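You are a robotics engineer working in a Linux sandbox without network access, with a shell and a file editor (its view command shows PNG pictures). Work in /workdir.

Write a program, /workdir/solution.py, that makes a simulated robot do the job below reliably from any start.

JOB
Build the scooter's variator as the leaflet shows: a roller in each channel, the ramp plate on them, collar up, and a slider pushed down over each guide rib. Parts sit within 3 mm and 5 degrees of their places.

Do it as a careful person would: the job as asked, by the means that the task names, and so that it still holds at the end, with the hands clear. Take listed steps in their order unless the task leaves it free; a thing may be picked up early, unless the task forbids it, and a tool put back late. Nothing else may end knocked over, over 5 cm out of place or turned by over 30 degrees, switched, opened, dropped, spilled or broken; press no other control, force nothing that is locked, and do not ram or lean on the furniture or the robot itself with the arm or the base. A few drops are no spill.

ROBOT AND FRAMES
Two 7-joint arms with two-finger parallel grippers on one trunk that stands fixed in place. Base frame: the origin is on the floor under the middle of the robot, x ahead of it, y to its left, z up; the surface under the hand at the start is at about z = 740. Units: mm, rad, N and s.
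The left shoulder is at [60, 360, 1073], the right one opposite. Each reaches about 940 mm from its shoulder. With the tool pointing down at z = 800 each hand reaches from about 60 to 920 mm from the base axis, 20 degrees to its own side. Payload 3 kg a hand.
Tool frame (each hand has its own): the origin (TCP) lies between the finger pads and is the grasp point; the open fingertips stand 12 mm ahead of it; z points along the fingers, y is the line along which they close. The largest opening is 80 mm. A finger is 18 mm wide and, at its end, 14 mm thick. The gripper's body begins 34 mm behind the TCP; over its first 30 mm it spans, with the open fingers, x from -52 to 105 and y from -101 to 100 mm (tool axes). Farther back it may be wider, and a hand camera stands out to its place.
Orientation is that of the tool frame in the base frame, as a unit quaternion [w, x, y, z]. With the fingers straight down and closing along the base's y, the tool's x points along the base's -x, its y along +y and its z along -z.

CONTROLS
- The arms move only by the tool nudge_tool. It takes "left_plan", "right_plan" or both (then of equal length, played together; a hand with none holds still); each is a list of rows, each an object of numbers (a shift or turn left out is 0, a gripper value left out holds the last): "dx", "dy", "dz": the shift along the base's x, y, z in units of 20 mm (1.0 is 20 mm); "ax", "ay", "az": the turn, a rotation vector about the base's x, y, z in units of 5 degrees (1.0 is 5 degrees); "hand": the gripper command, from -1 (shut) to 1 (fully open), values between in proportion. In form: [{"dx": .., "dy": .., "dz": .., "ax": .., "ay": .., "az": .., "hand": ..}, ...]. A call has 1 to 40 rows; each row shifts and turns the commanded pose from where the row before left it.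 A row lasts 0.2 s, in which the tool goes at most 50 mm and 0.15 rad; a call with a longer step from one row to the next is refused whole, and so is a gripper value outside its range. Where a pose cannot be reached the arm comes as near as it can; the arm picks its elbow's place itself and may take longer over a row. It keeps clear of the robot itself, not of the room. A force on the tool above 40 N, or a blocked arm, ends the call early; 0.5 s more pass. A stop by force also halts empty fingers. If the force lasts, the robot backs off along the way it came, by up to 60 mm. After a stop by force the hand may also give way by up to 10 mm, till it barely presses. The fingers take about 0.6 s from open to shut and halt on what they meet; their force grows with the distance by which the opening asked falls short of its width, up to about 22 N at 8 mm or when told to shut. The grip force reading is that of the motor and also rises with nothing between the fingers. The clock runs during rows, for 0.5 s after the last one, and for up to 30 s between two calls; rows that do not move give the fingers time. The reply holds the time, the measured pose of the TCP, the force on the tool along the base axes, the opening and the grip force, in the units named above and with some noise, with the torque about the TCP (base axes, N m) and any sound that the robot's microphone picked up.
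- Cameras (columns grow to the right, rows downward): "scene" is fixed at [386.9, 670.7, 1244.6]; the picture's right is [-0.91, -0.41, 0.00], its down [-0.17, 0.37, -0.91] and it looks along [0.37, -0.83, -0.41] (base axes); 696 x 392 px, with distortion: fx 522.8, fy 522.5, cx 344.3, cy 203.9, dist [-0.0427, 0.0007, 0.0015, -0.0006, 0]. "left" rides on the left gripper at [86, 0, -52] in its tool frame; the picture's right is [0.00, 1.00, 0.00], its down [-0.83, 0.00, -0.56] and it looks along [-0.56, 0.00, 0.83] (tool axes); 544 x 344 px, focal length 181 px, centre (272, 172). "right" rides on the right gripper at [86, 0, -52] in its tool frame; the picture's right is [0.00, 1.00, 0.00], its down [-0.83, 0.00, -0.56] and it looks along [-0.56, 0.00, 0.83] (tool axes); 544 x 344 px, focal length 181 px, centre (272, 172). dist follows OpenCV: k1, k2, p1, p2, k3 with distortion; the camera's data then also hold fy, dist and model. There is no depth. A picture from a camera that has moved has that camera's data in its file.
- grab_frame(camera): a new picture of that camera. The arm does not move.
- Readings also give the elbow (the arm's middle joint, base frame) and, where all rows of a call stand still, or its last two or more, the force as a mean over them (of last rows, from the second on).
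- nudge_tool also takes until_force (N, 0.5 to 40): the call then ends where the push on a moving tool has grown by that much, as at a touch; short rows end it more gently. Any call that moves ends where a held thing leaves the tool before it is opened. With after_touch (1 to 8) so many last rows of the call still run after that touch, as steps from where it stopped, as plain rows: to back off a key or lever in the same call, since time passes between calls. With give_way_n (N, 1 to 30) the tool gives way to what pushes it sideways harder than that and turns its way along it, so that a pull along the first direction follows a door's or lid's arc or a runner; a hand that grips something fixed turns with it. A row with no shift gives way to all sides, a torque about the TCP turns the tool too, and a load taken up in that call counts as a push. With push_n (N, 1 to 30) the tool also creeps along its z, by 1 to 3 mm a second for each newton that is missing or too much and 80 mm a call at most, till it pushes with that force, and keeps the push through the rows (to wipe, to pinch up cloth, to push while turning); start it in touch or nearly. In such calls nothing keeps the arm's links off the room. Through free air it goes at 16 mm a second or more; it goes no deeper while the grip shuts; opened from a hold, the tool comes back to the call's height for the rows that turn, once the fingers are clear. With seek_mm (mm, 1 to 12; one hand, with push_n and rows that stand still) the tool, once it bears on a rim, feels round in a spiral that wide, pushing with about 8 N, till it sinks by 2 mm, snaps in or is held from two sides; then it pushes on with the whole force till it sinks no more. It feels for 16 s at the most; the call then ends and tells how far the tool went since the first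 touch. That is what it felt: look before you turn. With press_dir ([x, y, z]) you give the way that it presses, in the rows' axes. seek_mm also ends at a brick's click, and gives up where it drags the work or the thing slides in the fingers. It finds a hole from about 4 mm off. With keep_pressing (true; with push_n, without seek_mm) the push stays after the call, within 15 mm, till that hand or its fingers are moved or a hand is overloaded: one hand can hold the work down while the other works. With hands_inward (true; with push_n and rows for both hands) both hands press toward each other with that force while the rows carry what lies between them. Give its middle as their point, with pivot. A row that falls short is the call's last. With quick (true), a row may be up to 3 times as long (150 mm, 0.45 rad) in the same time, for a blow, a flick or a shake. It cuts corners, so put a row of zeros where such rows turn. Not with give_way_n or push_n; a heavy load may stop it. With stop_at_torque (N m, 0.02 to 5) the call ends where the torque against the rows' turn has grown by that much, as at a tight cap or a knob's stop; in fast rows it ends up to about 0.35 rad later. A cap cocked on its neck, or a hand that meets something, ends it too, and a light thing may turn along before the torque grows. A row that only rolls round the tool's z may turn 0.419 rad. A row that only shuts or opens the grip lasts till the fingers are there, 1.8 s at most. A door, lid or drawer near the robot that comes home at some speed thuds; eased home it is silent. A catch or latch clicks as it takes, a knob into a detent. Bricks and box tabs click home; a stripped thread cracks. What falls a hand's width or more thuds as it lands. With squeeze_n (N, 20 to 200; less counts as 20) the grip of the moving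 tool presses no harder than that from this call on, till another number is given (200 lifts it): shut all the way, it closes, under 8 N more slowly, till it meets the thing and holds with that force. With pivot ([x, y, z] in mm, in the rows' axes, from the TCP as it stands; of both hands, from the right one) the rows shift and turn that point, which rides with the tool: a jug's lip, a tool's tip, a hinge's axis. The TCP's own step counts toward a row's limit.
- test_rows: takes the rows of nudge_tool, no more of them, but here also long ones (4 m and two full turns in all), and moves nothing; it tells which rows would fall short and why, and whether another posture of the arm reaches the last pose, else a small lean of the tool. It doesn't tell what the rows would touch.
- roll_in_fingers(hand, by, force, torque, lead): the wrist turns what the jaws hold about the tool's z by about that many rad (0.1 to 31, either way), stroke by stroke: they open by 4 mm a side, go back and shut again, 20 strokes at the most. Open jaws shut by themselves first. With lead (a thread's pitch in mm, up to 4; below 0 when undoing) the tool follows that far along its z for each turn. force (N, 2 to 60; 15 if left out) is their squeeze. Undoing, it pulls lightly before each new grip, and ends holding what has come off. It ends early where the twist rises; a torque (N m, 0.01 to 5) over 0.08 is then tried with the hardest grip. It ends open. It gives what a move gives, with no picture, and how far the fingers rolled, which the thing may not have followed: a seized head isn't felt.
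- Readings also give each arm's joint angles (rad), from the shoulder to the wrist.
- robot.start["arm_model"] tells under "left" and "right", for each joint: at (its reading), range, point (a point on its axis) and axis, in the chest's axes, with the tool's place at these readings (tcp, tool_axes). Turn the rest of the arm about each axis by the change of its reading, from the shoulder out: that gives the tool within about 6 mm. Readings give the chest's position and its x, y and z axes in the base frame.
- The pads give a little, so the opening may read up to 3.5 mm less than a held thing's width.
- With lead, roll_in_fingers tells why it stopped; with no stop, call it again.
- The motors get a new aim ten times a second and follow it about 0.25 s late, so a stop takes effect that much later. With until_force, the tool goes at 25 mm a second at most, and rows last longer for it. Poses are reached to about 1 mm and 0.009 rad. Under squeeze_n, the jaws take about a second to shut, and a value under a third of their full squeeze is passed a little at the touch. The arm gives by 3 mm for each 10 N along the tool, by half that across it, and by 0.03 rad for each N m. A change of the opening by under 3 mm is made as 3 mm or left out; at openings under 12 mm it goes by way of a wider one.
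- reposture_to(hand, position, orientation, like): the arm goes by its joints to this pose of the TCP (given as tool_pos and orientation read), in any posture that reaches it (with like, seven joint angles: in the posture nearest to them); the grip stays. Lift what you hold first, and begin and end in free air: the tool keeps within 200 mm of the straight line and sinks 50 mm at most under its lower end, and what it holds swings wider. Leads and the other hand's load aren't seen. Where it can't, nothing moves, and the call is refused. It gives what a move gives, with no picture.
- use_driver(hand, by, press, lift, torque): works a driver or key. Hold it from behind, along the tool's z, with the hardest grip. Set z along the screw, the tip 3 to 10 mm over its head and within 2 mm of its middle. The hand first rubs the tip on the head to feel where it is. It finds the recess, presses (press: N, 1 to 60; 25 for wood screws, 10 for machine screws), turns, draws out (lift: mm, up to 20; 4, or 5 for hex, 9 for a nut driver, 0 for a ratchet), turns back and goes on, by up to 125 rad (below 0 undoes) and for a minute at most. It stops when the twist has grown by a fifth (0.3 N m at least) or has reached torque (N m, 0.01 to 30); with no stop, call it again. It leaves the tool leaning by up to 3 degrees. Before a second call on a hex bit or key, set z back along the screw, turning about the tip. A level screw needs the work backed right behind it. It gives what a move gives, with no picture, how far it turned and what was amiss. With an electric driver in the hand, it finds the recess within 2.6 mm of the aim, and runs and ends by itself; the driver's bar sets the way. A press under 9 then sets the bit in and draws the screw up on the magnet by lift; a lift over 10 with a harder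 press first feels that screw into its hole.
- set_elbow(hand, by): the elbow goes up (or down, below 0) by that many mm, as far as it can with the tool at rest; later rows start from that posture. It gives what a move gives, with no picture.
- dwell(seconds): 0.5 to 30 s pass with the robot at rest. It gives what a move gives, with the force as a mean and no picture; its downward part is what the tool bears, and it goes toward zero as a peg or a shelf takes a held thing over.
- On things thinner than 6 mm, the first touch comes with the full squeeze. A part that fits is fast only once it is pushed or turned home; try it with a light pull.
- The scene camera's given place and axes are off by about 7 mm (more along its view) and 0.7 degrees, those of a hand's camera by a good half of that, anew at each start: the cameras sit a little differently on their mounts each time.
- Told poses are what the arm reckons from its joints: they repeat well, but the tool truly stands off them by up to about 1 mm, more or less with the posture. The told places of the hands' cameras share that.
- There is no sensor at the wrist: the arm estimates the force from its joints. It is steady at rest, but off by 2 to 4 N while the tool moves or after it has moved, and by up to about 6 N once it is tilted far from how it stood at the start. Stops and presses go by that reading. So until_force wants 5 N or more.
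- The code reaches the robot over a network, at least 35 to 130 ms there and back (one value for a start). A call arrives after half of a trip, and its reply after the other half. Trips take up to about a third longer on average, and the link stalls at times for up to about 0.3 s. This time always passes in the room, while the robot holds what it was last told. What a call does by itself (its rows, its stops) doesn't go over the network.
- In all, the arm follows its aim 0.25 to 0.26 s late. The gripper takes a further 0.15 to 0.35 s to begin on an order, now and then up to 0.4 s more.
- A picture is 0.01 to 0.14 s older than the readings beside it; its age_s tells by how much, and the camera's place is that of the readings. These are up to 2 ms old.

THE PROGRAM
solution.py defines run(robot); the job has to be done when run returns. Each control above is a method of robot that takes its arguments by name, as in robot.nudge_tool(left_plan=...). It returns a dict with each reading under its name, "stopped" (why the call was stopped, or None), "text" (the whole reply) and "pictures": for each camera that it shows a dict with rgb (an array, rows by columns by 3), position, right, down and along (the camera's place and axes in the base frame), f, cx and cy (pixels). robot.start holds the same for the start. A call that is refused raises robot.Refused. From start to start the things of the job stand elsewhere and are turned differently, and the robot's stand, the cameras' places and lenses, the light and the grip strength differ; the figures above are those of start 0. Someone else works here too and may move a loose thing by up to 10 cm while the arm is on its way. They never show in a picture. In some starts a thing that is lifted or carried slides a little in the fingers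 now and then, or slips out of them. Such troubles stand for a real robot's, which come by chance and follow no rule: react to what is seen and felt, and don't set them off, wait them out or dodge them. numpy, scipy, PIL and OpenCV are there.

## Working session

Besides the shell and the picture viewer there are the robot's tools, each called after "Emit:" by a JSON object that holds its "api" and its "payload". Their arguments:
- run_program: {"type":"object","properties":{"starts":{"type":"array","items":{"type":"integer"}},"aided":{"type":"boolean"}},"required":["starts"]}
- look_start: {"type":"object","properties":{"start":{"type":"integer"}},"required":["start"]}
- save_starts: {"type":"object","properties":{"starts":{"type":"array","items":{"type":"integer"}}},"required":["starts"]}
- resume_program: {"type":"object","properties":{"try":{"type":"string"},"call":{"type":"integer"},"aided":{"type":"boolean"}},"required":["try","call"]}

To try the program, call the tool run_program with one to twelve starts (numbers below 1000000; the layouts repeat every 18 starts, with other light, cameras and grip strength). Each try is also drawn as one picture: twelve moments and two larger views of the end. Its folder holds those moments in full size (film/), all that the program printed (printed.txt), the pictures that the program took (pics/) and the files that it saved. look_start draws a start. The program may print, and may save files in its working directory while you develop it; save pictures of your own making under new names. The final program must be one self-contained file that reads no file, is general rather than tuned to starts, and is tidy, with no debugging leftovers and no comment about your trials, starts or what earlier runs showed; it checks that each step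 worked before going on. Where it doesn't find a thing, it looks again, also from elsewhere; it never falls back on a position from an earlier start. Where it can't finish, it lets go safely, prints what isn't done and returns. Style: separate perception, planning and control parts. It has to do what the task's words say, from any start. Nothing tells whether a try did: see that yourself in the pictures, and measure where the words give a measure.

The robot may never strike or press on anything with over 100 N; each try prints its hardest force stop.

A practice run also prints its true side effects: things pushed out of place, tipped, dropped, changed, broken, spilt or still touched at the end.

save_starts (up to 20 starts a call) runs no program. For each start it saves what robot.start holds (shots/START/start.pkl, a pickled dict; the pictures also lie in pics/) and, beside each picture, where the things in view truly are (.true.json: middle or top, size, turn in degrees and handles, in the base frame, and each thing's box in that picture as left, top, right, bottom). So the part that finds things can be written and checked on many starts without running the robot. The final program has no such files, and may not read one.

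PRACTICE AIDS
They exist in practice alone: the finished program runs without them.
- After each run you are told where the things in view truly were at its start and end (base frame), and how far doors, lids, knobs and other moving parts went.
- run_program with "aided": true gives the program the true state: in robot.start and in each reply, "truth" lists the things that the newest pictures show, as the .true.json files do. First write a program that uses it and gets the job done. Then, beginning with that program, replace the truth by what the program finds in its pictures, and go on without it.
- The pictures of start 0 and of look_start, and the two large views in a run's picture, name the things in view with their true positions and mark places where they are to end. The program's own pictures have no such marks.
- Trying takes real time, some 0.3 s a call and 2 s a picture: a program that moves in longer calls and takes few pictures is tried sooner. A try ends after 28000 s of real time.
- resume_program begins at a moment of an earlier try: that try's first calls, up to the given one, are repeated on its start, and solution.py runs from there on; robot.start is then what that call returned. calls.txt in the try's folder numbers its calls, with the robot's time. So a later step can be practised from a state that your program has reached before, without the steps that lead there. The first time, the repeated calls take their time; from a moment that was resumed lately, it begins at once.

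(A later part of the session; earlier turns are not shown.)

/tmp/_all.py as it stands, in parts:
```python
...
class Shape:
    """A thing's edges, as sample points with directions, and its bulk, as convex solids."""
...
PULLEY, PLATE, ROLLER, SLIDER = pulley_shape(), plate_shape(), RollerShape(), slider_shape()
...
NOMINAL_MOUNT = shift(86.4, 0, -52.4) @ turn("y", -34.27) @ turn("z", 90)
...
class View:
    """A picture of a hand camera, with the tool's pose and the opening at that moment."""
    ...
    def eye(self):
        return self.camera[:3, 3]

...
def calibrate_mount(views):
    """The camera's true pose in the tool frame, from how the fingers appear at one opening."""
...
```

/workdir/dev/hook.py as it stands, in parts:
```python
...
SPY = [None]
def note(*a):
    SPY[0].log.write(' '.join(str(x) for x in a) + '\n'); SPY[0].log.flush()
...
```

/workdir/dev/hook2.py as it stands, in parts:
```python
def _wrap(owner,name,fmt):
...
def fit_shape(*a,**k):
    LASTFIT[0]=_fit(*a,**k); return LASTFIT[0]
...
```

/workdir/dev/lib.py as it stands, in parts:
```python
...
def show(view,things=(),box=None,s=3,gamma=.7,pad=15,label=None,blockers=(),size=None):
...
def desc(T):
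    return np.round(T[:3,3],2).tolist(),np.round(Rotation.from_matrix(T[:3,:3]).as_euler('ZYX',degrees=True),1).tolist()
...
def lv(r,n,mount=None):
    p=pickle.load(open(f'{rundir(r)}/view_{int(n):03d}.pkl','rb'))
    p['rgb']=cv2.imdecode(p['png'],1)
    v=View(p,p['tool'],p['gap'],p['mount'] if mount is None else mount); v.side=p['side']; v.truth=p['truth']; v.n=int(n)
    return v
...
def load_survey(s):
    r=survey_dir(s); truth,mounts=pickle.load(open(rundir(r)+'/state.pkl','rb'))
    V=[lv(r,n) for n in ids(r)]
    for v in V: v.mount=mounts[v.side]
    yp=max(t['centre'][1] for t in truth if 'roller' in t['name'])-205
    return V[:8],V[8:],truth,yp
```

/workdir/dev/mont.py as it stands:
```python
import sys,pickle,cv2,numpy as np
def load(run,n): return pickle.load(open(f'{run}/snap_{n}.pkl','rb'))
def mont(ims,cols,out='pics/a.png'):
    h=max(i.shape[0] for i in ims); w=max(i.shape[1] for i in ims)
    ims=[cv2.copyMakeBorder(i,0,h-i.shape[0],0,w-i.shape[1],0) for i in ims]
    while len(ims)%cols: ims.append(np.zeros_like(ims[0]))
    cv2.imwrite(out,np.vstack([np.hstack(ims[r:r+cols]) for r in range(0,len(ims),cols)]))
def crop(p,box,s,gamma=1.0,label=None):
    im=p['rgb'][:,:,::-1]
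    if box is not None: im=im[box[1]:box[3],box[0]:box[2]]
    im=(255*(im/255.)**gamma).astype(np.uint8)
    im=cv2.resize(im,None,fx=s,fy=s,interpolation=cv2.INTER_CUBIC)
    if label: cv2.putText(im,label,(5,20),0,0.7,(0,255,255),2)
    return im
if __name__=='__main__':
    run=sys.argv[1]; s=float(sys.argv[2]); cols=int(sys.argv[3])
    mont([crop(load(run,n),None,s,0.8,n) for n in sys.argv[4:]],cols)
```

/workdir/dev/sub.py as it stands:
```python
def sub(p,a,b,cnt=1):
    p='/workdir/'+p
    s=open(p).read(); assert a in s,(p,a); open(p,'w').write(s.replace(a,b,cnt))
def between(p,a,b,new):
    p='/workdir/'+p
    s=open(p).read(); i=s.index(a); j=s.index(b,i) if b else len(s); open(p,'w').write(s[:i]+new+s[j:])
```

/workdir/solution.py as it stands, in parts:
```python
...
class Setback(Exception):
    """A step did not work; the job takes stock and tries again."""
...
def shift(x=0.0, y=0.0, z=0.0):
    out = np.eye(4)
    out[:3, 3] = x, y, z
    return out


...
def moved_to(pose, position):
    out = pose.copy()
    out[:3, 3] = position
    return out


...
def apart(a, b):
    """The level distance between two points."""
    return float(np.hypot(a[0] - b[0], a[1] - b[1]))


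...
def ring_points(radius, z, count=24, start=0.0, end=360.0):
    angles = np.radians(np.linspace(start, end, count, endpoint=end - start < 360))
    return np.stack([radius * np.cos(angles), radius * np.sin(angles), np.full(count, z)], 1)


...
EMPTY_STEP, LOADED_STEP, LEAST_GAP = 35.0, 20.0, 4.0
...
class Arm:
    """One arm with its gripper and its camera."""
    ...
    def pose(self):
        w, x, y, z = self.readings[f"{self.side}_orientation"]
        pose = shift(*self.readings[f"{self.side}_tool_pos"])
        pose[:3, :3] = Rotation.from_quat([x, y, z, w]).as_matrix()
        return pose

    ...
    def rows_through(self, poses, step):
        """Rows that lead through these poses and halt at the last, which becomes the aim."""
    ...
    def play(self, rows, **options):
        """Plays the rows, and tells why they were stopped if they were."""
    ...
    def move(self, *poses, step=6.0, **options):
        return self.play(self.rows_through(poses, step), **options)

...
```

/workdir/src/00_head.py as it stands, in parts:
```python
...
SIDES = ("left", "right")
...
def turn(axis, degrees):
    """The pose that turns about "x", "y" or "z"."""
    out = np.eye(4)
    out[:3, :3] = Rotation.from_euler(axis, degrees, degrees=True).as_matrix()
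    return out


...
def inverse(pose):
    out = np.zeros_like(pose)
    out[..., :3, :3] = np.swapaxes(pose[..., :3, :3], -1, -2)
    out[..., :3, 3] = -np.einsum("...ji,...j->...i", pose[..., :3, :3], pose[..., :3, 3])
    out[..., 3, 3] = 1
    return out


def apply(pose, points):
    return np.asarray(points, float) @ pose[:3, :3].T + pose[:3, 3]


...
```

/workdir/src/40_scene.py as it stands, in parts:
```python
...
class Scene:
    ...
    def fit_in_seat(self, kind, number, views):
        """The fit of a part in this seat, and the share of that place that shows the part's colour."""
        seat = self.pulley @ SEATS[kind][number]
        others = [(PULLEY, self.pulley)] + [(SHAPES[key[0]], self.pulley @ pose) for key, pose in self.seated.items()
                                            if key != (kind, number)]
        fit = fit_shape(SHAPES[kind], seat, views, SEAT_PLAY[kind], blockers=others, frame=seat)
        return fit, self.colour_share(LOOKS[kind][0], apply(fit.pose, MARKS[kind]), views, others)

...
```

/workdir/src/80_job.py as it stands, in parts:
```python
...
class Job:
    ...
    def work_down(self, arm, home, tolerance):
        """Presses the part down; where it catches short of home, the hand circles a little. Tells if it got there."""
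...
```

```bash
cd /workdir/dev; cat > e.py <<'EOF'
from sub import *
between('src/80_job.py','    def work_down','    def set_down','''    def work_down(self, arm, home, tolerance):
        """Presses the part down; where it catches short of home, the hand circles a little. Tells if it got there."""
        def at_height(z):
            return moved_to(arm.aim, [*arm.aim[:2, 3], z])

        for radius in WIGGLE_RADII:
            before = arm.pose[2, 3]
            pressing = at_height(before - PRESS_DEPTH)
            circle = ring_points(radius, 0, 9, 0, 359) if radius and before > home[2, 3] + tolerance else []
            arm.move(pressing, *(shift(*offset) @ pressing for offset in circle), pressing, step=1)
            if before - PRESS_DEPTH / 2 < arm.pose[2, 3] < home[2, 3] + tolerance:
                arm.move(at_height(arm.pose[2, 3]))
                return True
        return False

''')
between('src/80_job.py','WIGGLES =','\n\nclass Job','PRESS_DEPTH, WIGGLE_RADII = 4.5, (0, 1.2, 1.2, 2.2, 1.2, 1.2, 0)\n')
EOF
python e.py; cat > hook3.py <<'EOF'


# ---- development only: lets parts fall on purpose, to practise the recovery ----
RNG=np.random.default_rng(int(time.time()*1000)%2**31)
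_follow=Arm.follow
JOB=[None]
_init=Job.__init__
def _jinit(s,r): _init(s,r); JOB[0]=s
Job.__init__=_jinit
DROPPED={'roller':0,'plate':0,'slider':0}
def _dfollow(self,path,goal,gap=None):
    if self.load and DROPPED[self.load.kind]<DROPS[self.load.kind] and apart(goal[:3,3],JOB[0].scene.pulley[:3,3])<60 and RNG.random()<CHANCE:
        k=self.load.kind; DROPPED[k]+=1
        self.aim=self.pose
        rows=self.rows_through(path[:1],20.0); p=self.aim[:3,3].copy()
        more=self.rows_through(path[1:],LOADED_STEP)
        at=p+20*np.cumsum([[r.get(a,0) for a in ('dx','dy','dz')] for r in more],0)
        near=np.nonzero(np.hypot(*(at-JOB[0].scene.pulley[:3,3])[:,:2].T)<NEAR)[0]
        i=max(0,int(RNG.choice(near))-1)
        more=more[:i+3]; more[i]=dict(more[i],hand=float((self.gap+8)/40-1)); self.load=None
        self.play(rows+more+[{}]); self.aim=self.pose
        note('** dropped',k,'about',np.round(at[min(i+1,len(at)-1)]))
        raise Setback('dropped on purpose')
    return _follow(self,path,goal,gap)
Arm.follow=_dfollow
def _truth(r,s):
    return 'truth '+str([(t['name'].split()[-1 if 'roller' not in t['name'] else 0][0],[int(x) for x in t['centre']]) for t in SPY[0].truth if 'centre' in t and 'variator' not in t['name']])+' loose '+str([(p.kind[0],np.round(p.pose[:3,3]).astype(int).tolist()) for p in s.scene.loose])+' seated '+str(sorted(s.scene.seated))
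_wrap(Job,'take_stock',_truth)
EOF
cd ..; cat > build.sh <<'EOF'
#!/bin/bash
cd /workdir
if [ "$1" = final ]; then cat src/[0-8]*.py > solution.py
elif [ "$1" = drop ]; then cat src/[0-8]*.py dev/hook.py dev/hook2.py dev/hook3.py > solution.py; echo "$2" >> solution.py
else cat src/[0-8]*.py dev/hook.py dev/hook2.py > solution.py; echo "$1" >> solution.py; fi
python -m py_compile solution.py && wc -l solution.py
EOF
./build.sh "MOST_CARRIES=3; MOST_IN_A_ROW=2"; python - <<'EOF'
import pickle
p=pickle.load(open('/workdir/runs/017_start3/view_003.pkl','rb')); print(p['truth'][:2])
EOF
```

```text
1892 solution.py
[{'name': 'roller weight', 'centre': [799.0, 155.0, 768.0], 'size': [18.0, 18.0, 14.0], 'yaw': -90.0, 'tilt': 90, 'foot_top_z': [759.0, 777.0]}, {'name': 'roller weight', 'centre': [799.0, 100.0, 768.0], 'size': [18.0, 18.0, 14.0], 'yaw': -90.0, 'tilt': 90, 'foot_top_z': [759.0, 777.0]}]
```

Emit:
{"api": "resume_program", "payload": {"try": "016_start3", "call": 175, "aided": true}}

```text
start 3: the program ran to its end; ended at 908 s after 284 calls; force stops 0; side effects: none; picture: runs/018_start3/film.png
truly, at the start (base frame, mm): roller weight middle [799.0, 155.0, 768.0], turned -90.0 degrees; roller weight middle [799.0, 100.0, 768.0], turned -90.0 degrees; roller weight middle [799.0, 45.0, 768.0], turned -90.0 degrees; roller weight middle [719.0, 155.0, 768.0], turned -90.0 degrees; roller weight middle [719.0, 100.0, 768.0], turned -90.0 degrees; roller weight middle [719.0, 45.0, 768.0], turned -90.0 degrees; ramp plate middle [804.0, -215.0, 771.0], turned -50.0 degrees; guide slider middle [870.0, 110.0, 762.0], turned 136.0 degrees; guide slider middle [713.0, -123.0, 762.0], turned -83.0 degrees; guide slider middle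 [615.0, -167.0, 762.0], turned -24.0 degrees; variator pulley middle [769.0, -50.0, 799.0], turned -90.0 degrees
truly, at the end (base frame, mm): roller weight middle [799.0, 155.0, 768.0], turned -90.0 degrees; roller weight middle [655.0, -7.0, 763.0], turned -166.0 degrees; roller weight middle [796.0, -9.0, 763.0], turned -99.0 degrees; roller weight middle [792.0, -64.0, 798.0], turned -31.0 degrees; roller weight middle [770.0, -24.0, 798.0], turned -91.0 degrees; roller weight middle [718.0, 44.0, 768.0], turned -93.0 degrees; ramp plate middle [804.0, -215.0, 771.0], turned -50.0 degrees; guide slider middle [870.0, 110.0, 762.0], turned 136.0 degrees; guide slider middle [713.0, -123.0, 762.0], turned -83.0 degrees; guide slider middle [615.0, -167.0, 762.0], turned -24.0 degrees
Setback: the roller slipped out of the fingers.
Setback: no roller is to be had.
Setback: no roller is to be had.
Not done; these are not in their places: 4 of 6 roller(s), 1 of 1 plate(s), 3 of 3 slider(s).
calls 284 real 450 cpu 64
```

```bash
cd /workdir; cat > dev/tr.sh <<'EOF'
#!/bin/bash
# short trace of a run: no plain moves, looks or empty-seat fits
grep -v "^  #.* look \|fit_in_seat.*col 0.00\|^inspect\|^calibrate" /workdir/runs/$1*/trace.txt | awk '!/^  #/ || /stopped|hand/' | cut -c1-${2:-250}
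EOF
chmod +x dev/tr.sh; dev/tr.sh 018 330
```

```text
find_loose [('p', [804, -215, 765], 0), ('r', [718, 45, 769], 0), ('r', [799, 153, 768], 0), ('r', [719, 100, 769], 0), ('r', [799, 100, 769], 0), ('r', [719, 154, 769], 0), ('r', [795, -10, 764], 0), ('s', [615, -166, 764], 0), ('s', [713, -123, 764], 0), ('s', [869, 110, 763], 0)] (6.1s)
refine roller True ([798.3, 153.9, 767.2], [90.0, -0.0, 0.0]) 
refine roller True ([797.1, 95.7, 765.2], [92.2, -0.0, -0.0]) 
refine roller True ([718.4, 154.0, 767.8], [90.5, 0.0, 0.0]) 
refine roller True ([718.8, 99.6, 768.4], [88.9, -0.0, 0.0]) 
refine roller True ([718.1, 44.0, 767.4], [90.1, 0.0, 0.0]) 
refine roller False ([795.0, -9.6, 764.3], [86.6, -0.0, 0.0]) 
refine slider True ([869.3, 108.9, 762.6], [135.5, 0.0, 0.0]) 
refine slider True ([712.2, -123.9, 762.1], [-83.1, 0.0, 0.0]) 
refine slider True ([614.3, -167.3, 761.7], [-24.7, 0.0, -0.0]) 
refine plate True ([803.9, -214.8, 765.3], [99.9, 0.0, 0.0]) 
refit_pulley True ([769.1, -49.9, 755.2], [59.9, 0.0, -0.0]) sup 0.72 
find_fallen roller [] 
refit_pulley True ([769.2, -50.3, 755.4], [59.9, 0.0, -0.0]) sup 0.70 
find_loose [('p', [804, -215, 765], 1), ('r', [799, 100, 769], 0), ('r', [718, 44, 767], 1), ('r', [718, 154, 768], 1), ('r', [719, 100, 768], 1), ('r', [797, -10, 765], 0), ('r', [798, 154, 767], 1), ('s', [869, 109, 763], 1), ('s', [712, -124, 762], 1), ('s', [614, -167, 762], 1)] (5.7s)
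refine roller False ([796.8, -10.0, 764.7], [88.4, 0.0, -0.0]) 
refine roller True ([799.7, 99.4, 769.4], [90.4, -0.0, -0.0]) 
find_fallen roller [] 
refit_pulley True ([769.2, -51.5, 755.7], [59.8, 0.0, -0.0]) sup 0.67 
find_loose [('p', [804, -215, 765], 1), ('r', [798, 154, 767], 1), ('r', [718, 154, 768], 1), ('r', [719, 100, 768], 1), ('r', [718, 44, 767], 1), ('r', [800, 99, 769], 1), ('r', [795, -11, 765], 0), ('s', [614, -167, 762], 1), ('s', [712, -124, 762], 1), ('s', [869, 109, 763], 1)] (5.8s)
refine roller False ([795.4, -10.8, 764.5], [86.5, 0.0, -0.0]) 
find_fallen roller [] 
take_stock done (35.9s)
plan_leg === roller left w14 aside 0 from ([799.7, 99.4, 769.4], [90.4, -0.0, -0.0]) seat 4 cost 9.5 lean -0->-15 target [793. -65. 805.] way [0. 0. 0.] (3.7s)
confirm True ([799.4, 98.7, 769.3], [86.6, 0.0, -0.0]) sup 0.73 
grip found ([799.4, 98.7, 769.3], [86.6, 0.0, -0.0]) held ([3.4, 0.0, 13.8], [0.0, 0.0, 180.0]) plan [3.5, 0.0, 14.0] 
  #168 t672.9 l n21 d[-12.4, -156.9, 55.6]   -> [791.7, 64.4, 854.2] F[1.6, -0.7, -1.0] gap 0.0 21.2 stopped in row 10 (left hand): the held thing left the tool 
!! aim_at_seat the roller slipped out of the fingers
!! assemble the roller slipped out of the fingers
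refit_pulley True ([769.1, -51.2, 756.1], [59.8, 0.0, -0.0]) sup 0.66 
find_loose [('p', [804, -215, 765], 1), ('r', [655, -6, 765], 0), ('r', [718, 44, 767], 1), ('r', [798, 154, 767], 1), ('r', [718, 154, 768], 1), ('r', [719, 100, 768], 1), ('r', [797, -7, 769], 0), ('s', [614, -167, 762], 1), ('s', [869, 109, 763], 1), ('s', [712, -124, 762], 1)] (5.2s)
refine roller True ([796.8, -10.2, 764.5], [82.3, -0.0, 0.0]) 
refine roller True ([655.4, -7.0, 764.5], [12.7, 0.0, 0.0]) 
take_stock done (7.9s)
plan_leg === roller left w14 aside 0 from ([718.4, 154.0, 767.8], [90.5, 0.0, 0.0]) seat 4 cost 8.6 lean 0->15 target [793. -65. 806.] way [0. 0. 0.] (3.7s)
confirm True ([719.8, 152.3, 767.8], [91.2, -0.0, 0.0]) sup 0.64 
grip found ([719.8, 152.3, 767.8], [91.2, -0.0, 0.0]) held ([-3.4, -0.0, 14.4], [180.0, 0.0, 180.0]) plan [-3.5, -0.0, 14.0] 
refit_pulley True ([769.4, -50.8, 755.9], [59.8, 0.0, -0.0]) sup 0.42 
aim_at_seat in hand ([-6.1, -0.0, 15.0], [0.3, 0.0, -0.6]) vs [-3.4, -0.0, 14.4] sup 0.53 
refit_pulley True ([769.3, -51.9, 755.8], [59.5, 0.0, -0.0]) sup 0.63 
fit_in_seat roller 4 ([-0.2, -0.1, 0.1], [-0.7, 0.0, 0.4]) sup 0.57 len 135 col 1.00 
plan_leg === roller right w14 aside 0 from ([718.8, 99.6, 768.4], [88.9, -0.0, 0.0]) seat 0 cost 8.0 lean 5->-0 target [770. -24. 805.] way [0. 0. 0.] (3.0s)
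confirm True ([718.8, 101.2, 768.7], [93.8, -0.0, 0.0]) sup 0.80 
grip found ([718.8, 101.2, 768.7], [93.8, -0.0, 0.0]) held ([-4.9, -0.0, 13.2], [180.0, 0.0, 180.0]) plan [-5.0, -0.0, 13.0] 
refit_pulley True ([769.4, -50.5, 755.9], [59.5, 0.0, -0.0]) sup 0.57 
aim_at_seat in hand ([-5.9, 0.0, 13.0], [0.1, -0.0, -0.2]) vs [-4.9, -0.0, 13.2] sup 0.95 
fit_in_seat roller 0 ([0.2, 0.3, 0.2], [-1.5, -0.0, -1.6]) sup 0.85 len 80 col 0.96 
!! assemble no roller is to be had
refit_pulley True ([769.1, -50.4, 755.2], [59.5, 0.0, -0.0]) sup 0.74 
fit_in_seat roller 0 ([0.3, -0.8, 0.1], [0.0, 0.0, 0.5]) sup 0.66 len 153 col 1.00 
fit_in_seat roller 4 ([-0.1, -0.2, 0.2], [0.5, -0.0, 1.6]) sup 0.59 len 143 col 1.00 
find_loose [('p', [804, -215, 765], 1), ('r', [655, -7, 764], 1), ('r', [798, 154, 767], 1), ('r', [718, 44, 767], 1), ('r', [797, -10, 764], 1), ('s', [869, 109, 763], 1), ('s', [712, -124, 762], 1), ('s', [614, -167, 762], 1)] (5.1s)
take_stock done (6.5s)
!! assemble no roller is to be had
```

```bash
cd /workdir; grep calibrate runs/018*/trace.txt runs/016*/trace.txt runs/015*/trace.txt; grep -n " look \|refine\|refit\|confirm" runs/018*/trace.txt | cut -c1-120 | sed -n 1,60p
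```

```text
runs/018_start3/trace.txt:calibrate_mount ([-1.9, -5.3, 0.8], [0.4, -0.3, 0.1]) 0.71 
runs/018_start3/trace.txt:calibrate_mount ([-0.7, -4.8, -8.2], [0.4, 0.0, -0.3]) 0.87 
runs/016_start0/trace.txt:calibrate_mount ([4.2, -2.6, 2.9], [-0.1, -0.1, -0.0]) 0.87 
runs/016_start0/trace.txt:calibrate_mount ([2.5, -0.5, -1.1], [0.6, 0.0, -0.1]) 0.88 
runs/016_start3/trace.txt:calibrate_mount ([-2.0, -5.3, 0.8], [0.4, -0.3, 0.1]) 0.68 
runs/016_start3/trace.txt:calibrate_mount ([-0.9, -4.7, -8.3], [0.3, 0.1, -0.3]) 0.88 
runs/015_start0/trace.txt:calibrate_mount ([4.2, -2.6, 2.9], [-0.1, -0.1, -0.0]) 0.87 
runs/015_start0/trace.txt:calibrate_mount ([2.5, -0.5, -1.1], [0.6, 0.0, -0.1]) 0.87 
2:  #3 look left [670.4 150.3 987.4] roll -0 lean -15 gap 80.1
5:  #7 look right [ 669.8 -150.1  986.4] roll -0 lean -15 gap 80.1
7:  #10 look right [ 704.8 -237.3  873.6] roll 0 lean -20 gap 80.1
9:  #13 look right [704.1 -46.6 873.6] roll 0 lean -20 gap 80.1
12:  #17 look right [781.  -47.2 868.5] roll -180 lean -25 gap 80.1
15:  #21 look right [ 781.5 -237.2  868.4] roll -180 lean -25 gap 80.1
18:  #25 look left [704.5 143.2 874. ] roll 0 lean -20 gap 80.1
21:  #29 look left [780.6 143.  868.2] roll -180 lean -25 gap 80.1
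26:  #32 look left [744.8 117.8 794.9] roll 180 lean -0 gap 80.1
28:  #35 look left [744.7 188.7 794.6] roll 180 lean 0 gap 80.1
29:refine roller True ([798.3, 153.9, 767.2], [90.0, -0.0, 0.0]) 
30:refine roller True ([797.1, 95.7, 765.2], [92.2, -0.0, -0.0]) 
33:  #39 look left [664.6 188.4 796.3] roll 180 lean -0 gap 80.1
35:  #42 look left [664.7 119.5 795.4] roll 180 lean -0 gap 80.1
36:refine roller True ([718.4, 154.0, 767.8], [90.5, 0.0, 0.0]) 
37:refine roller True ([718.8, 99.6, 768.4], [88.9, -0.0, 0.0]) 
39:  #45 look left [663.3  80.  796.1] roll -180 lean -0 gap 80.1
41:  #48 look left [663.2   9.6 795.7] roll -180 lean 0 gap 80.1
42:refine roller True ([718.1, 44.0, 767.4], [90.1, 0.0, 0.0]) 
45:  #52 look left [737.5  19.3 823. ] roll -60 lean 12 gap 80.1
47:  #55 look left [799.1  53.8 823.6] roll -60 lean 12 gap 80.1
48:refine roller False ([795.0, -9.6, 764.3], [86.6, -0.0, 0.0]) 
50:  #58 look left [791.   74.6 815.1] roll -180 lean 0 gap 80.1
52:  #61 look left [791.3 144.3 814.9] roll -180 lean -0 gap 80.1
53:refine slider True ([869.3, 108.9, 762.6], [135.5, 0.0, 0.0]) 
56:  #65 look left [673.9 -71.6 790.4] roll 160 lean -0 gap 80.1
58:  #68 look left [ 649.7 -136.8  791.5] roll 160 lean 0 gap 80.1
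59:refine slider True ([712.2, -123.9, 762.1], [-83.1, 0.0, 0.0]) 
62:  #72 look left [ 575.9 -114.4  790.7] roll 160 lean 0 gap 80.1
64:  #75 look left [ 551.5 -181.   790. ] roll 160 lean -0 gap 80.1
65:refine slider True ([614.3, -167.3, 761.7], [-24.7, 0.0, -0.0]) 
69:  #80 look right [ 844.5 -249.3  804. ] roll -0 lean 12 gap 80.1
71:  #83 look right [ 845.3 -180.2  804.3] roll -0 lean 12 gap 80.1
72:refine plate True ([803.9, -214.8, 765.3], [99.9, 0.0, 0.0]) 
75:  #87 look right [734.  -17.2 842.7] roll 120 lean -15 gap 80.1
77:  #90 look right [730.3  17.7 831.6] roll 135 lean -25 gap 80.1
78:refit_pulley True ([769.1, -49.9, 755.2], [59.9, 0.0, -0.0]) sup 0.72 
89:  #93 look right [719.4 -28.5 842.1] roll 135 lean -15 gap 80.1
91:  #96 look right [719.7  26.9 842.6] roll 135 lean -15 gap 80.1
92:refit_pulley True ([769.2, -50.3, 755.4], [59.9, 0.0, -0.0]) sup 0.70 
102:  #99 look right [ 672.5 -169.3  871.8] roll 0 lean -20 gap 80.1
104:  #102 look right [ 749.8 -169.9  867. ] roll -180 lean -25 gap 80.1
107:  #106 look left [672.4  20.6 872.9] roll 0 lean -20 gap 80.1
109:  #109 look left [673.5 209.9 872.2] roll 0 lean -20 gap 80.1
111:  #112 look left [749.  210.8 866.7] roll -180 lean -25 gap 80.1
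113:  #115 look left [749.2  20.2 868.1] roll 180 lean -25 gap 80.1
116:  #118 look left [740.4  18.3 823.9] roll -60 lean 12 gap 80.1
118:  #121 look left [800.6  53.3 824.4] roll -60 lean 12 gap 80.1
119:refine roller False ([796.8, -10.0, 764.7], [88.4, 0.0, -0.0]) 
122:  #125 look left [830.6  51.1 820.8] roll -20 lean 24 gap 80.1
124:  #128 look left [854.  117.4 821.8] roll -20 lean 24 gap 80.1
125:refine roller True ([799.7, 99.4, 769.4], [90.4, -0.0, -0.0]) 
128:  #131 look left [719.6 -72.  843.9] roll -135 lean -15 gap 80.1
130:  #134 look left [ 720.5 -106.6  831.4] roll -150 lean -25 gap 80.1
131:refit_pulley True ([769.2, -51.5, 755.7], [59.8, 0.0, -0.0]) sup 0.67 
141:  #137 look left [712.3  70.6 872.4] roll 0 lean -20 gap 80.1
143:  #140 look left [789.6  69.9 867.9] roll -180 lean -25 gap 80.1
146:  #144 look right [ 712.4 -309.7  873.4] roll 0 lean -20 gap 80.1
148:  #147 look right [ 713.3 -120.1  872.4] roll -0 lean -20 gap 80.1
150:  #150 look right [ 789.3 -119.6  866.8] roll -180 lean -25 gap 80.1
```

```bash
cd /workdir/dev; cat > t.py <<'EOF'
from lib import *
V=[lv('18',n) for n in (3,25,29)]
m=lv('18',32).mount
for v in V: v.mount=m
pic=dict(rgb=np.mean([v.rgb for v in V],0).astype(np.uint8),f=V[0].focal,cx=V[0].centre[0],cy=V[0].centre[1])
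print(V[0].focal,V[0].centre, lv('18',7).focal)
v=View(pic,np.eye(4),80.1,m)
ims=[show(v,[(v.fingers,np.eye(4))],b,7,gamma=.5) for b in ((130,215,250,335),(300,215,420,335))]
w=lv('18',32)
ims+=[show(w,[],(136,86,408,258),3.09,gamma=.8),show(lv('18',52),[(ROLLER,shift(796,-9,763)@turn('z',-99))],None,size=840,gamma=.6,pad=35,blockers=[(PULLEY,shift(769,-50,754))])]
mont(ims,2,'/workdir/pics/a.png')
EOF
python t.py
```

```text
180.7 [272. 172.] 180.7
```

View /workdir/pics/a.png

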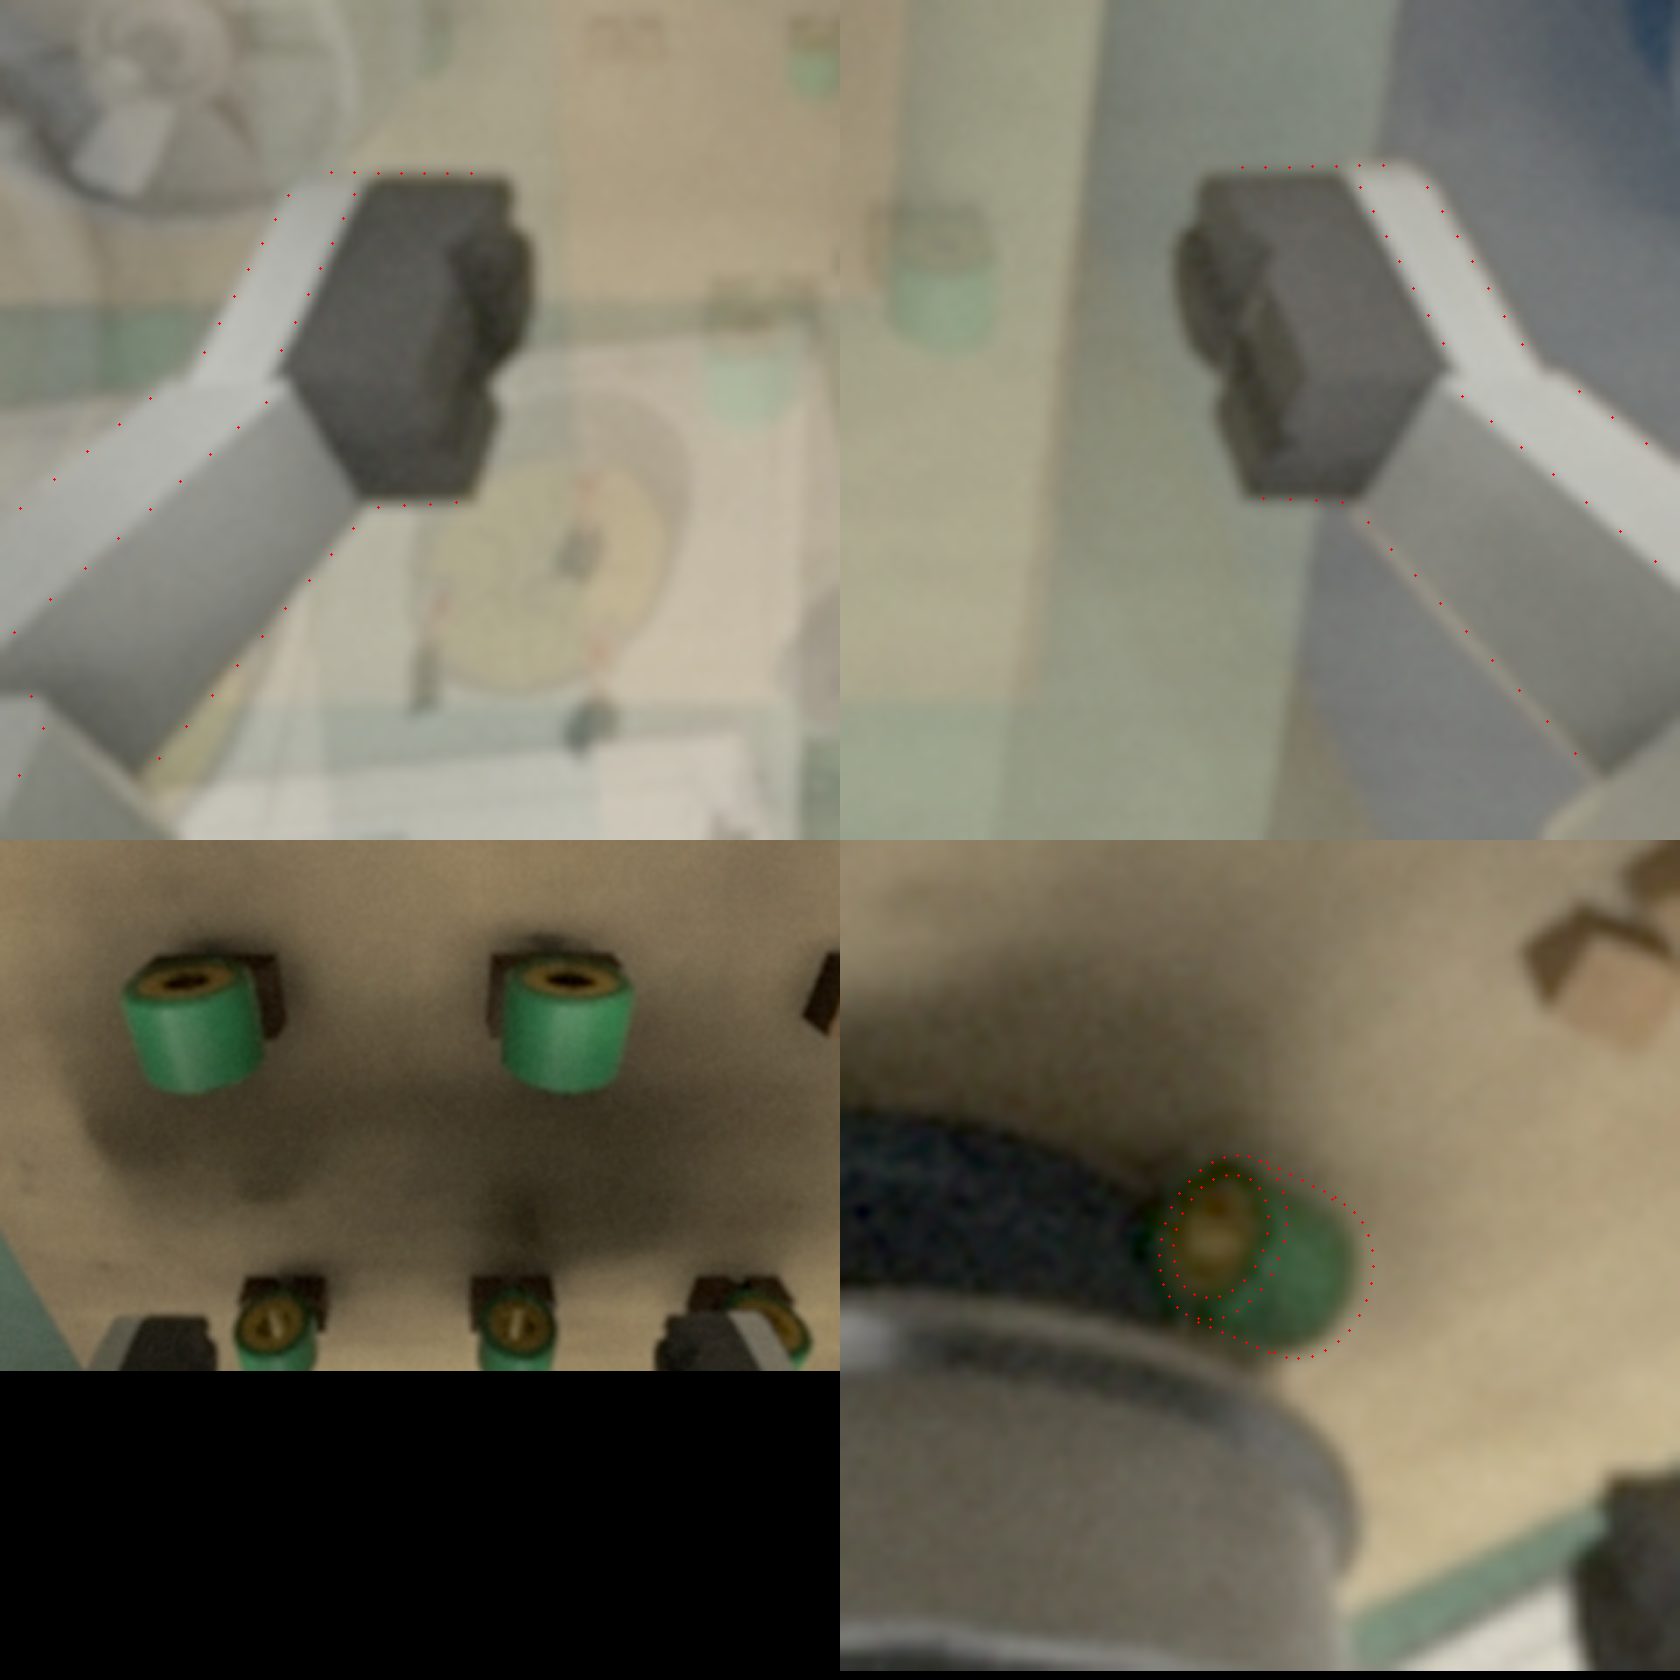

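```bash
cd /workdir/dev; cat > t.py <<'EOF'
from lib import *
def cal(views,starts,spans,free=(3, 3, 5, 0.5, 0.5, 0.8)):
    picture = dict(rgb=np.mean([v.rgb for v in views], 0), f=views[0].focal, cx=views[0].centre[0], cy=views[0].centre[1])
    view = View(picture, np.eye(4), np.mean([v.gap for v in views]), NOMINAL_MOUNT)
    fingers = Shape(2.0)
    fingers.points = apply(inverse(NOMINAL_MOUNT), view.fingers.points)
    fingers.directions = view.fingers.directions @ NOMINAL_MOUNT[:3, :3]
    fingers.lengths = view.fingers.lengths
    out=[]
    for o in starts:
        f=fit_shape(fingers, NOMINAL_MOUNT, [view], free, spans, None, NOMINAL_MOUNT, NOMINAL_MOUNT @ shift(*o))
        out.append((f.support,desc(inverse(f.pose)@NOMINAL_MOUNT)))
    return sorted(out,key=lambda a:-a[0])
V=[lv('18',n) for n in (3,25,29)]
for o in cal(V,itertools.product((-4,0,4),(-4,0,4),(-6,-2,2,6)),(9,6,4,3,3,2,1.5,1.5))[::4]: print(o)
print()
for o in cal(V,itertools.product((-4,0,4),(-4,0,4),(-6,-2,2,6)),(9,6,4,3,3,2,1.5,1.5),(5,5,8,2,2,2))[::4]: print(o)
print()
for s in range(18):
    V,C,truth,yp=load_survey(s)
    for side in SIDES:
        own=[v for v in V if v.side==side]
        m,sup=calibrate_mount(own)
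        o=cal(own,itertools.product((-4,0,4),(-4,0,4),(-6,0,6)),(9,6,4,3,3,2,1.5,1.5))[0]
        print(s,side,len(own),'%.2f'%sup,desc(inverse(NOMINAL_MOUNT)@m),'| %.2f'%o[0],o[1])
EOF
timeout 560 python -u t.py
```

```text
(np.float64(0.709892389770222), ([-1.94, -5.31, 0.76], [0.4, -0.3, 0.1]))
(np.float64(0.700611666347948), ([-1.99, -5.33, 0.77], [0.4, -0.3, 0.1]))
(np.float64(0.40355665472777436), ([-0.67, -1.14, 2.75], [-1.1, -0.5, 0.8]))
(np.float64(0.37673239227350774), ([-4.08, -1.73, 2.89], [1.6, 0.3, 0.4]))
(np.float64(0.22344360288755064), ([3.22, -1.58, -4.51], [1.4, 0.3, 0.4]))
(np.float64(0.20552048742958132), ([-2.5, 1.1, 5.1], [0.2, -0.1, 0.1]))
(np.float64(0.18832003896511007), ([4.95, 1.93, -0.44], [-0.0, 0.4, 0.2]))
(np.float64(0.15421753946608963), ([2.41, 4.96, 4.73], [0.0, 0.0, -0.2]))
(np.float64(0.11105474205415816), ([2.98, 5.36, -0.52], [0.5, 0.2, 0.2]))

(np.float64(0.7186559593612125), ([-1.56, -5.36, 0.78], [0.5, -0.5, 0.1]))
(np.float64(0.713321292049017), ([-1.59, -5.35, 0.76], [0.5, -0.5, 0.1]))
(np.float64(0.4241583247178163), ([2.96, -0.47, 2.02], [-0.4, -2.1, 1.3]))
(np.float64(0.34940410580410186), ([2.95, 4.26, 4.04], [-2.8, -1.9, 2.1]))
(np.float64(0.25209102855014887), ([5.59, 7.69, -3.03], [-0.8, -0.6, 4.3]))
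(np.float64(0.21690097220755195), ([4.72, -8.19, 0.8], [-1.4, -2.3, -2.2]))
(np.float64(0.19261421817626886), ([2.85, -8.55, 1.77], [-1.5, -1.1, -2.5]))
(np.float64(0.17251564144379442), ([2.74, 8.17, -8.28], [-2.4, -0.7, 4.2]))
(np.float64(0.1324608519095343), ([5.28, -0.83, -7.88], [-1.3, -1.9, -1.8]))

0 left 3 0.85 ([4.16, -2.57, 2.92], [-0.1, -0.1, -0.0]) | 0.85 ([4.15, -2.57, 2.92], [-0.1, -0.1, -0.0])
0 right 5 0.86 ([2.4, -0.52, -1.12], [0.6, 0.1, -0.1]) | 0.86 ([2.41, -0.51, -1.13], [0.6, 0.1, -0.1])
1 left 5 0.86 ([-0.17, -0.81, 0.17], [0.3, -0.1, 0.3]) | 0.86 ([-0.17, -0.81, 0.17], [0.3, -0.1, 0.3])
1 right 3 0.70 ([-2.08, -1.48, -3.75], [0.2, 0.0, 0.0]) | 0.71 ([-2.09, -1.49, -3.73], [0.2, 0.0, 0.0])
2 left 3 0.71 ([-3.55, 0.53, -7.26], [-0.1, -0.5, 0.1]) | 0.72 ([-3.48, 0.56, -7.24], [-0.1, -0.5, 0.1])
2 right 5 0.94 ([-1.39, -3.07, 6.41], [0.2, 0.0, 0.7]) | 0.94 ([-1.4, -3.07, 6.41], [0.2, 0.0, 0.7])
3 left 3 0.71 ([-2.15, -5.2, 0.66], [0.3, -0.2, 0.2]) | 0.72 ([-2.1, -5.18, 0.65], [0.3, -0.3, 0.2])
3 right 5 0.89 ([-0.85, -4.68, -8.28], [0.3, 0.1, -0.3]) | 0.89 ([-0.84, -4.66, -8.29], [0.3, 0.1, -0.2])
4 left 5 0.85 ([1.47, -3.29, 0.49], [-0.1, -0.3, -0.1]) | 0.85 ([1.48, -3.3, 0.49], [-0.1, -0.3, -0.1])
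4 right 3 0.84 ([0.69, -1.32, 1.39], [-0.0, -0.2, 0.1]) | 0.85 ([0.62, -1.35, 1.4], [-0.0, -0.1, 0.1])
5 left 5 0.85 ([-2.05, 4.22, 6.28], [-0.1, -0.4, 0.4]) | 0.85 ([-2.04, 4.22, 6.28], [-0.1, -0.5, 0.4])
5 right 3 0.86 ([1.64, -2.79, 3.59], [0.1, -0.2, -0.1]) | 0.86 ([1.63, -2.79, 3.59], [0.1, -0.2, -0.1])
6 left 3 0.87 ([-3.64, 0.01, -0.91], [0.4, 0.0, 0.3]) | 0.88 ([-3.66, 0.01, -0.92], [0.3, 0.0, 0.3])
6 right 5 0.85 ([-1.95, 2.85, 8.28], [0.4, 0.1, 0.1]) | 0.85 ([-1.93, 2.85, 8.28], [0.4, 0.1, 0.1])
7 left 3 0.87 ([0.63, 1.3, -0.28], [0.0, 0.2, -0.0]) | 0.87 ([0.63, 1.3, -0.28], [0.0, 0.2, -0.0])
7 right 5 0.77 ([2.14, 1.26, -5.88], [0.0, -0.1, 0.1]) | 0.77 ([2.13, 1.27, -5.89], [0.0, -0.1, 0.1])
8 left 3 0.85 ([-4.3, 0.84, -1.94], [0.1, -0.1, -0.3]) | 0.85 ([-4.31, 0.85, -1.94], [0.1, -0.1, -0.3])
8 right 5 0.81 ([-0.54, 1.56, -1.69], [0.1, -0.1, 0.2]) | 0.81 ([-0.53, 1.59, -1.7], [0.1, -0.1, 0.2])
9 left 5 0.89 ([-0.38, 0.02, -0.18], [-0.0, -0.1, 0.2]) | 0.89 ([-0.4, 0.02, -0.18], [-0.0, -0.1, 0.2])
9 right 3 0.86 ([2.15, -1.33, 0.97], [0.1, -0.4, 0.2]) | 0.86 ([2.15, -1.32, 0.96], [0.1, -0.4, 0.2])
10 left 5 0.92 ([-0.05, 0.63, 6.84], [0.3, -0.1, 0.7]) | 0.92 ([-0.06, 0.63, 6.84], [0.3, -0.1, 0.7])
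10 right 3 0.43 ([-4.17, -1.67, -1.05], [0.2, 0.4, 0.5]) | 0.93 ([-5.31, -1.48, 3.36], [-0.1, -0.4, -0.5])
11 left 3 0.91 ([3.23, -1.16, 8.64], [-0.1, -0.2, -0.1]) | 0.91 ([3.22, -1.16, 8.63], [-0.1, -0.2, -0.1])
11 right 5 0.89 ([-0.26, -1.38, 3.79], [0.0, -0.1, 0.4]) | 0.89 ([-0.26, -1.38, 3.79], [0.0, -0.0, 0.4])
12 left 3 0.90 ([-1.5, -2.59, 3.09], [-0.1, -0.1, -0.1]) | 0.90 ([-1.5, -2.59, 3.09], [-0.1, -0.1, -0.1])
12 right 5 0.89 ([-1.27, 0.2, 2.81], [0.1, 0.4, -0.1]) | 0.89 ([-1.29, 0.19, 2.82], [0.1, 0.4, -0.1])
13 left 3 0.90 ([1.22, 0.18, 0.88], [0.2, -0.2, -0.2]) | 0.90 ([1.22, 0.18, 0.88], [0.2, -0.2, -0.2])
13 right 5 0.93 ([1.36, 0.94, 1.41], [0.1, 0.1, -0.0]) | 0.93 ([1.35, 0.95, 1.41], [0.1, 0.1, -0.0])
14 left 5 0.90 ([-1.17, 3.33, 7.66], [0.1, -0.2, -0.5]) | 0.90 ([-1.17, 3.34, 7.66], [0.1, -0.2, -0.5])
14 right 3 0.91 ([-1.74, 0.74, -4.73], [0.0, -0.2, -0.2]) | 0.91 ([-1.74, 0.73, -4.72], [0.0, -0.2, -0.2])
15 left 3 0.71 ([1.17, -2.43, -2.27], [0.4, 0.2, -0.2]) | 0.71 ([1.06, -2.42, -2.27], [0.3, 0.3, -0.2])
15 right 5 0.90 ([0.0, 3.59, 6.35], [0.1, 0.0, -0.0]) | 0.90 ([0.01, 3.58, 6.35], [0.1, 0.0, -0.0])
16 left 5 0.92 ([-3.24, 0.27, -2.42], [0.1, -0.2, 0.4]) | 0.92 ([-3.23, 0.27, -2.42], [0.1, -0.2, 0.4])
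16 right 3 0.81 ([-3.95, 0.28, -0.45], [0.1, -0.3, -0.3]) | 0.81 ([-3.97, 0.26, -0.45], [0.1, -0.3, -0.3])
17 left 3 0.88 ([-0.6, 0.53, -2.27], [0.1, 0.1, 0.8]) | 0.88 ([-0.6, 0.53, -2.27], [0.1, 0.1, 0.8])
17 right 5 0.82 ([0.84, 2.18, 3.78], [0.0, 0.1, 0.2]) | 0.82 ([0.82, 2.17, 3.79], [0.0, 0.1, 0.2])
```

```bash
cd /workdir/dev; cat > t.py <<'EOF'
from lib import *
def cal(views,m,dg=0,kf=1,free=(3, 3, 5, 0.5, 0.5, 0.8)):
    picture = dict(rgb=np.mean([v.rgb for v in views], 0), f=views[0].focal*kf, cx=views[0].centre[0], cy=views[0].centre[1])
    view = View(picture, np.eye(4), np.mean([v.gap for v in views])+dg, NOMINAL_MOUNT)
    fingers = Shape(2.0)
    fingers.points = apply(inverse(NOMINAL_MOUNT), view.fingers.points)
    fingers.directions = view.fingers.directions @ NOMINAL_MOUNT[:3, :3]
    fingers.lengths = view.fingers.lengths
    f=fit_shape(fingers, NOMINAL_MOUNT, [view], free, (5,4,3,3,2,1.5,1.5), None, NOMINAL_MOUNT, NOMINAL_MOUNT@inverse(m)@NOMINAL_MOUNT)
    return f.support,desc(inverse(f.pose)@NOMINAL_MOUNT)
for s,side in ((3,'left'),(1,'right'),(2,'left'),(15,'left'),(7,'right'),(0,'left'),(2,'right')):
    V,C,truth,yp=load_survey(s)
    own=[v for v in V if v.side==side]
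    m,sup=calibrate_mount(own)
    print(s,side,[v.gap for v in own],own[0].focal)
    print('  gap',['%.2f'%cal(own,m,dg)[0] for dg in (-2,-1.5,-1,-.5,0,.5,1,1.5,2)])
    print('  foc',['%.2f'%cal(own,m,0,k)[0] for k in (.96,.97,.98,.99,1,1.01,1.02,1.03,1.04)])
    print('  each',[('%.2f'%r[0],r[1][0]) for r in [cal([v],m) for v in own]])
EOF
timeout 560 python -u t.py
```

```text
3 left [80.1, 80.1, 80.1] 180.7
  gap ['0.67', '0.69', '0.70', '0.71', '0.71', '0.72', '0.71', '0.70', '0.68']
  foc ['0.64', '0.65', '0.66', '0.70', '0.71', '0.73', '0.71', '0.69', '0.66']
  each [('0.68', [-1.88, -5.28, 0.55]), ('0.77', [-2.83, -4.99, 0.5]), ('0.72', [-2.84, -5.37, 0.49])]
1 right [80.1, 80.1, 80.1] 180.7
  gap ['0.61', '0.64', '0.67', '0.68', '0.71', '0.71', '0.70', '0.70', '0.68']
  foc ['0.64', '0.65', '0.66', '0.69', '0.71', '0.71', '0.70', '0.68', '0.66']
  each [('0.65', [-1.9, -1.25, -4.02]), ('0.75', [-1.94, -1.43, -3.75]), ('0.79', [-2.81, -1.46, -3.78])]
2 left [80.2, 80.2, 80.2] 180.7
  gap ['0.72', '0.71', '0.71', '0.71', '0.71', '0.71', '0.70', '0.68', '0.67']
  foc ['0.62', '0.65', '0.68', '0.70', '0.71', '0.72', '0.72', '0.72', '0.69']
  each [('0.73', [-3.96, 0.55, -7.33]), ('0.76', [-4.0, 0.45, -7.34]), ('0.69', [-3.77, 0.19, -7.2])]
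15 left [80.0, 80.0, 80.0] 180.7
  gap ['0.69', '0.70', '0.71', '0.71', '0.71', '0.71', '0.72', '0.72', '0.70']
  foc ['0.61', '0.64', '0.68', '0.70', '0.71', '0.72', '0.73', '0.73', '0.72']
  each [('0.66', [1.28, -2.59, -2.62]), ('0.78', [0.84, -2.2, -2.68]), ('0.78', [0.89, -2.45, -2.62])]
7 right [80.0, 80.0, 80.0, 80.0, 80.0] 180.7
  gap ['0.69', '0.71', '0.74', '0.75', '0.76', '0.77', '0.77', '0.77', '0.75']
  foc ['0.66', '0.69', '0.73', '0.75', '0.76', '0.77', '0.76', '0.75', '0.72']
  each [('0.75', [2.11, 1.75, -6.24]), ('0.78', [2.39, 1.36, -5.95]), ('0.81', [1.88, 1.49, -6.08]), ('0.65', [1.85, 1.05, -5.88]), ('0.75', [1.52, 1.19, -6.0])]
0 left [79.9, 79.9, 79.9] 180.7
  gap ['0.80', '0.83', '0.84', '0.85', '0.85', '0.84', '0.83', '0.80', '0.78']
  foc ['0.76', '0.77', '0.80', '0.83', '0.85', '0.86', '0.84', '0.80', '0.76']
  each [('0.88', [4.67, -2.72, 2.96]), ('0.89', [4.18, -2.53, 2.91]), ('0.85', [3.93, -2.55, 2.83])]
2 right [80.2, 80.2, 80.2, 80.2, 80.2] 180.7
  gap ['0.88', '0.92', '0.94', '0.95', '0.94', '0.92', '0.89', '0.86', '0.83']
  foc ['0.92', '0.92', '0.91', '0.93', '0.94', '0.94', '0.91', '0.91', '0.88']
  each [('0.90', [-1.12, -3.09, 6.4]), ('0.95', [-1.18, -3.12, 6.42]), ('0.94', [-1.4, -3.11, 6.44]), ('0.84', [-1.14, -3.16, 6.4]), ('0.91', [-1.54, -3.15, 6.43])]
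```

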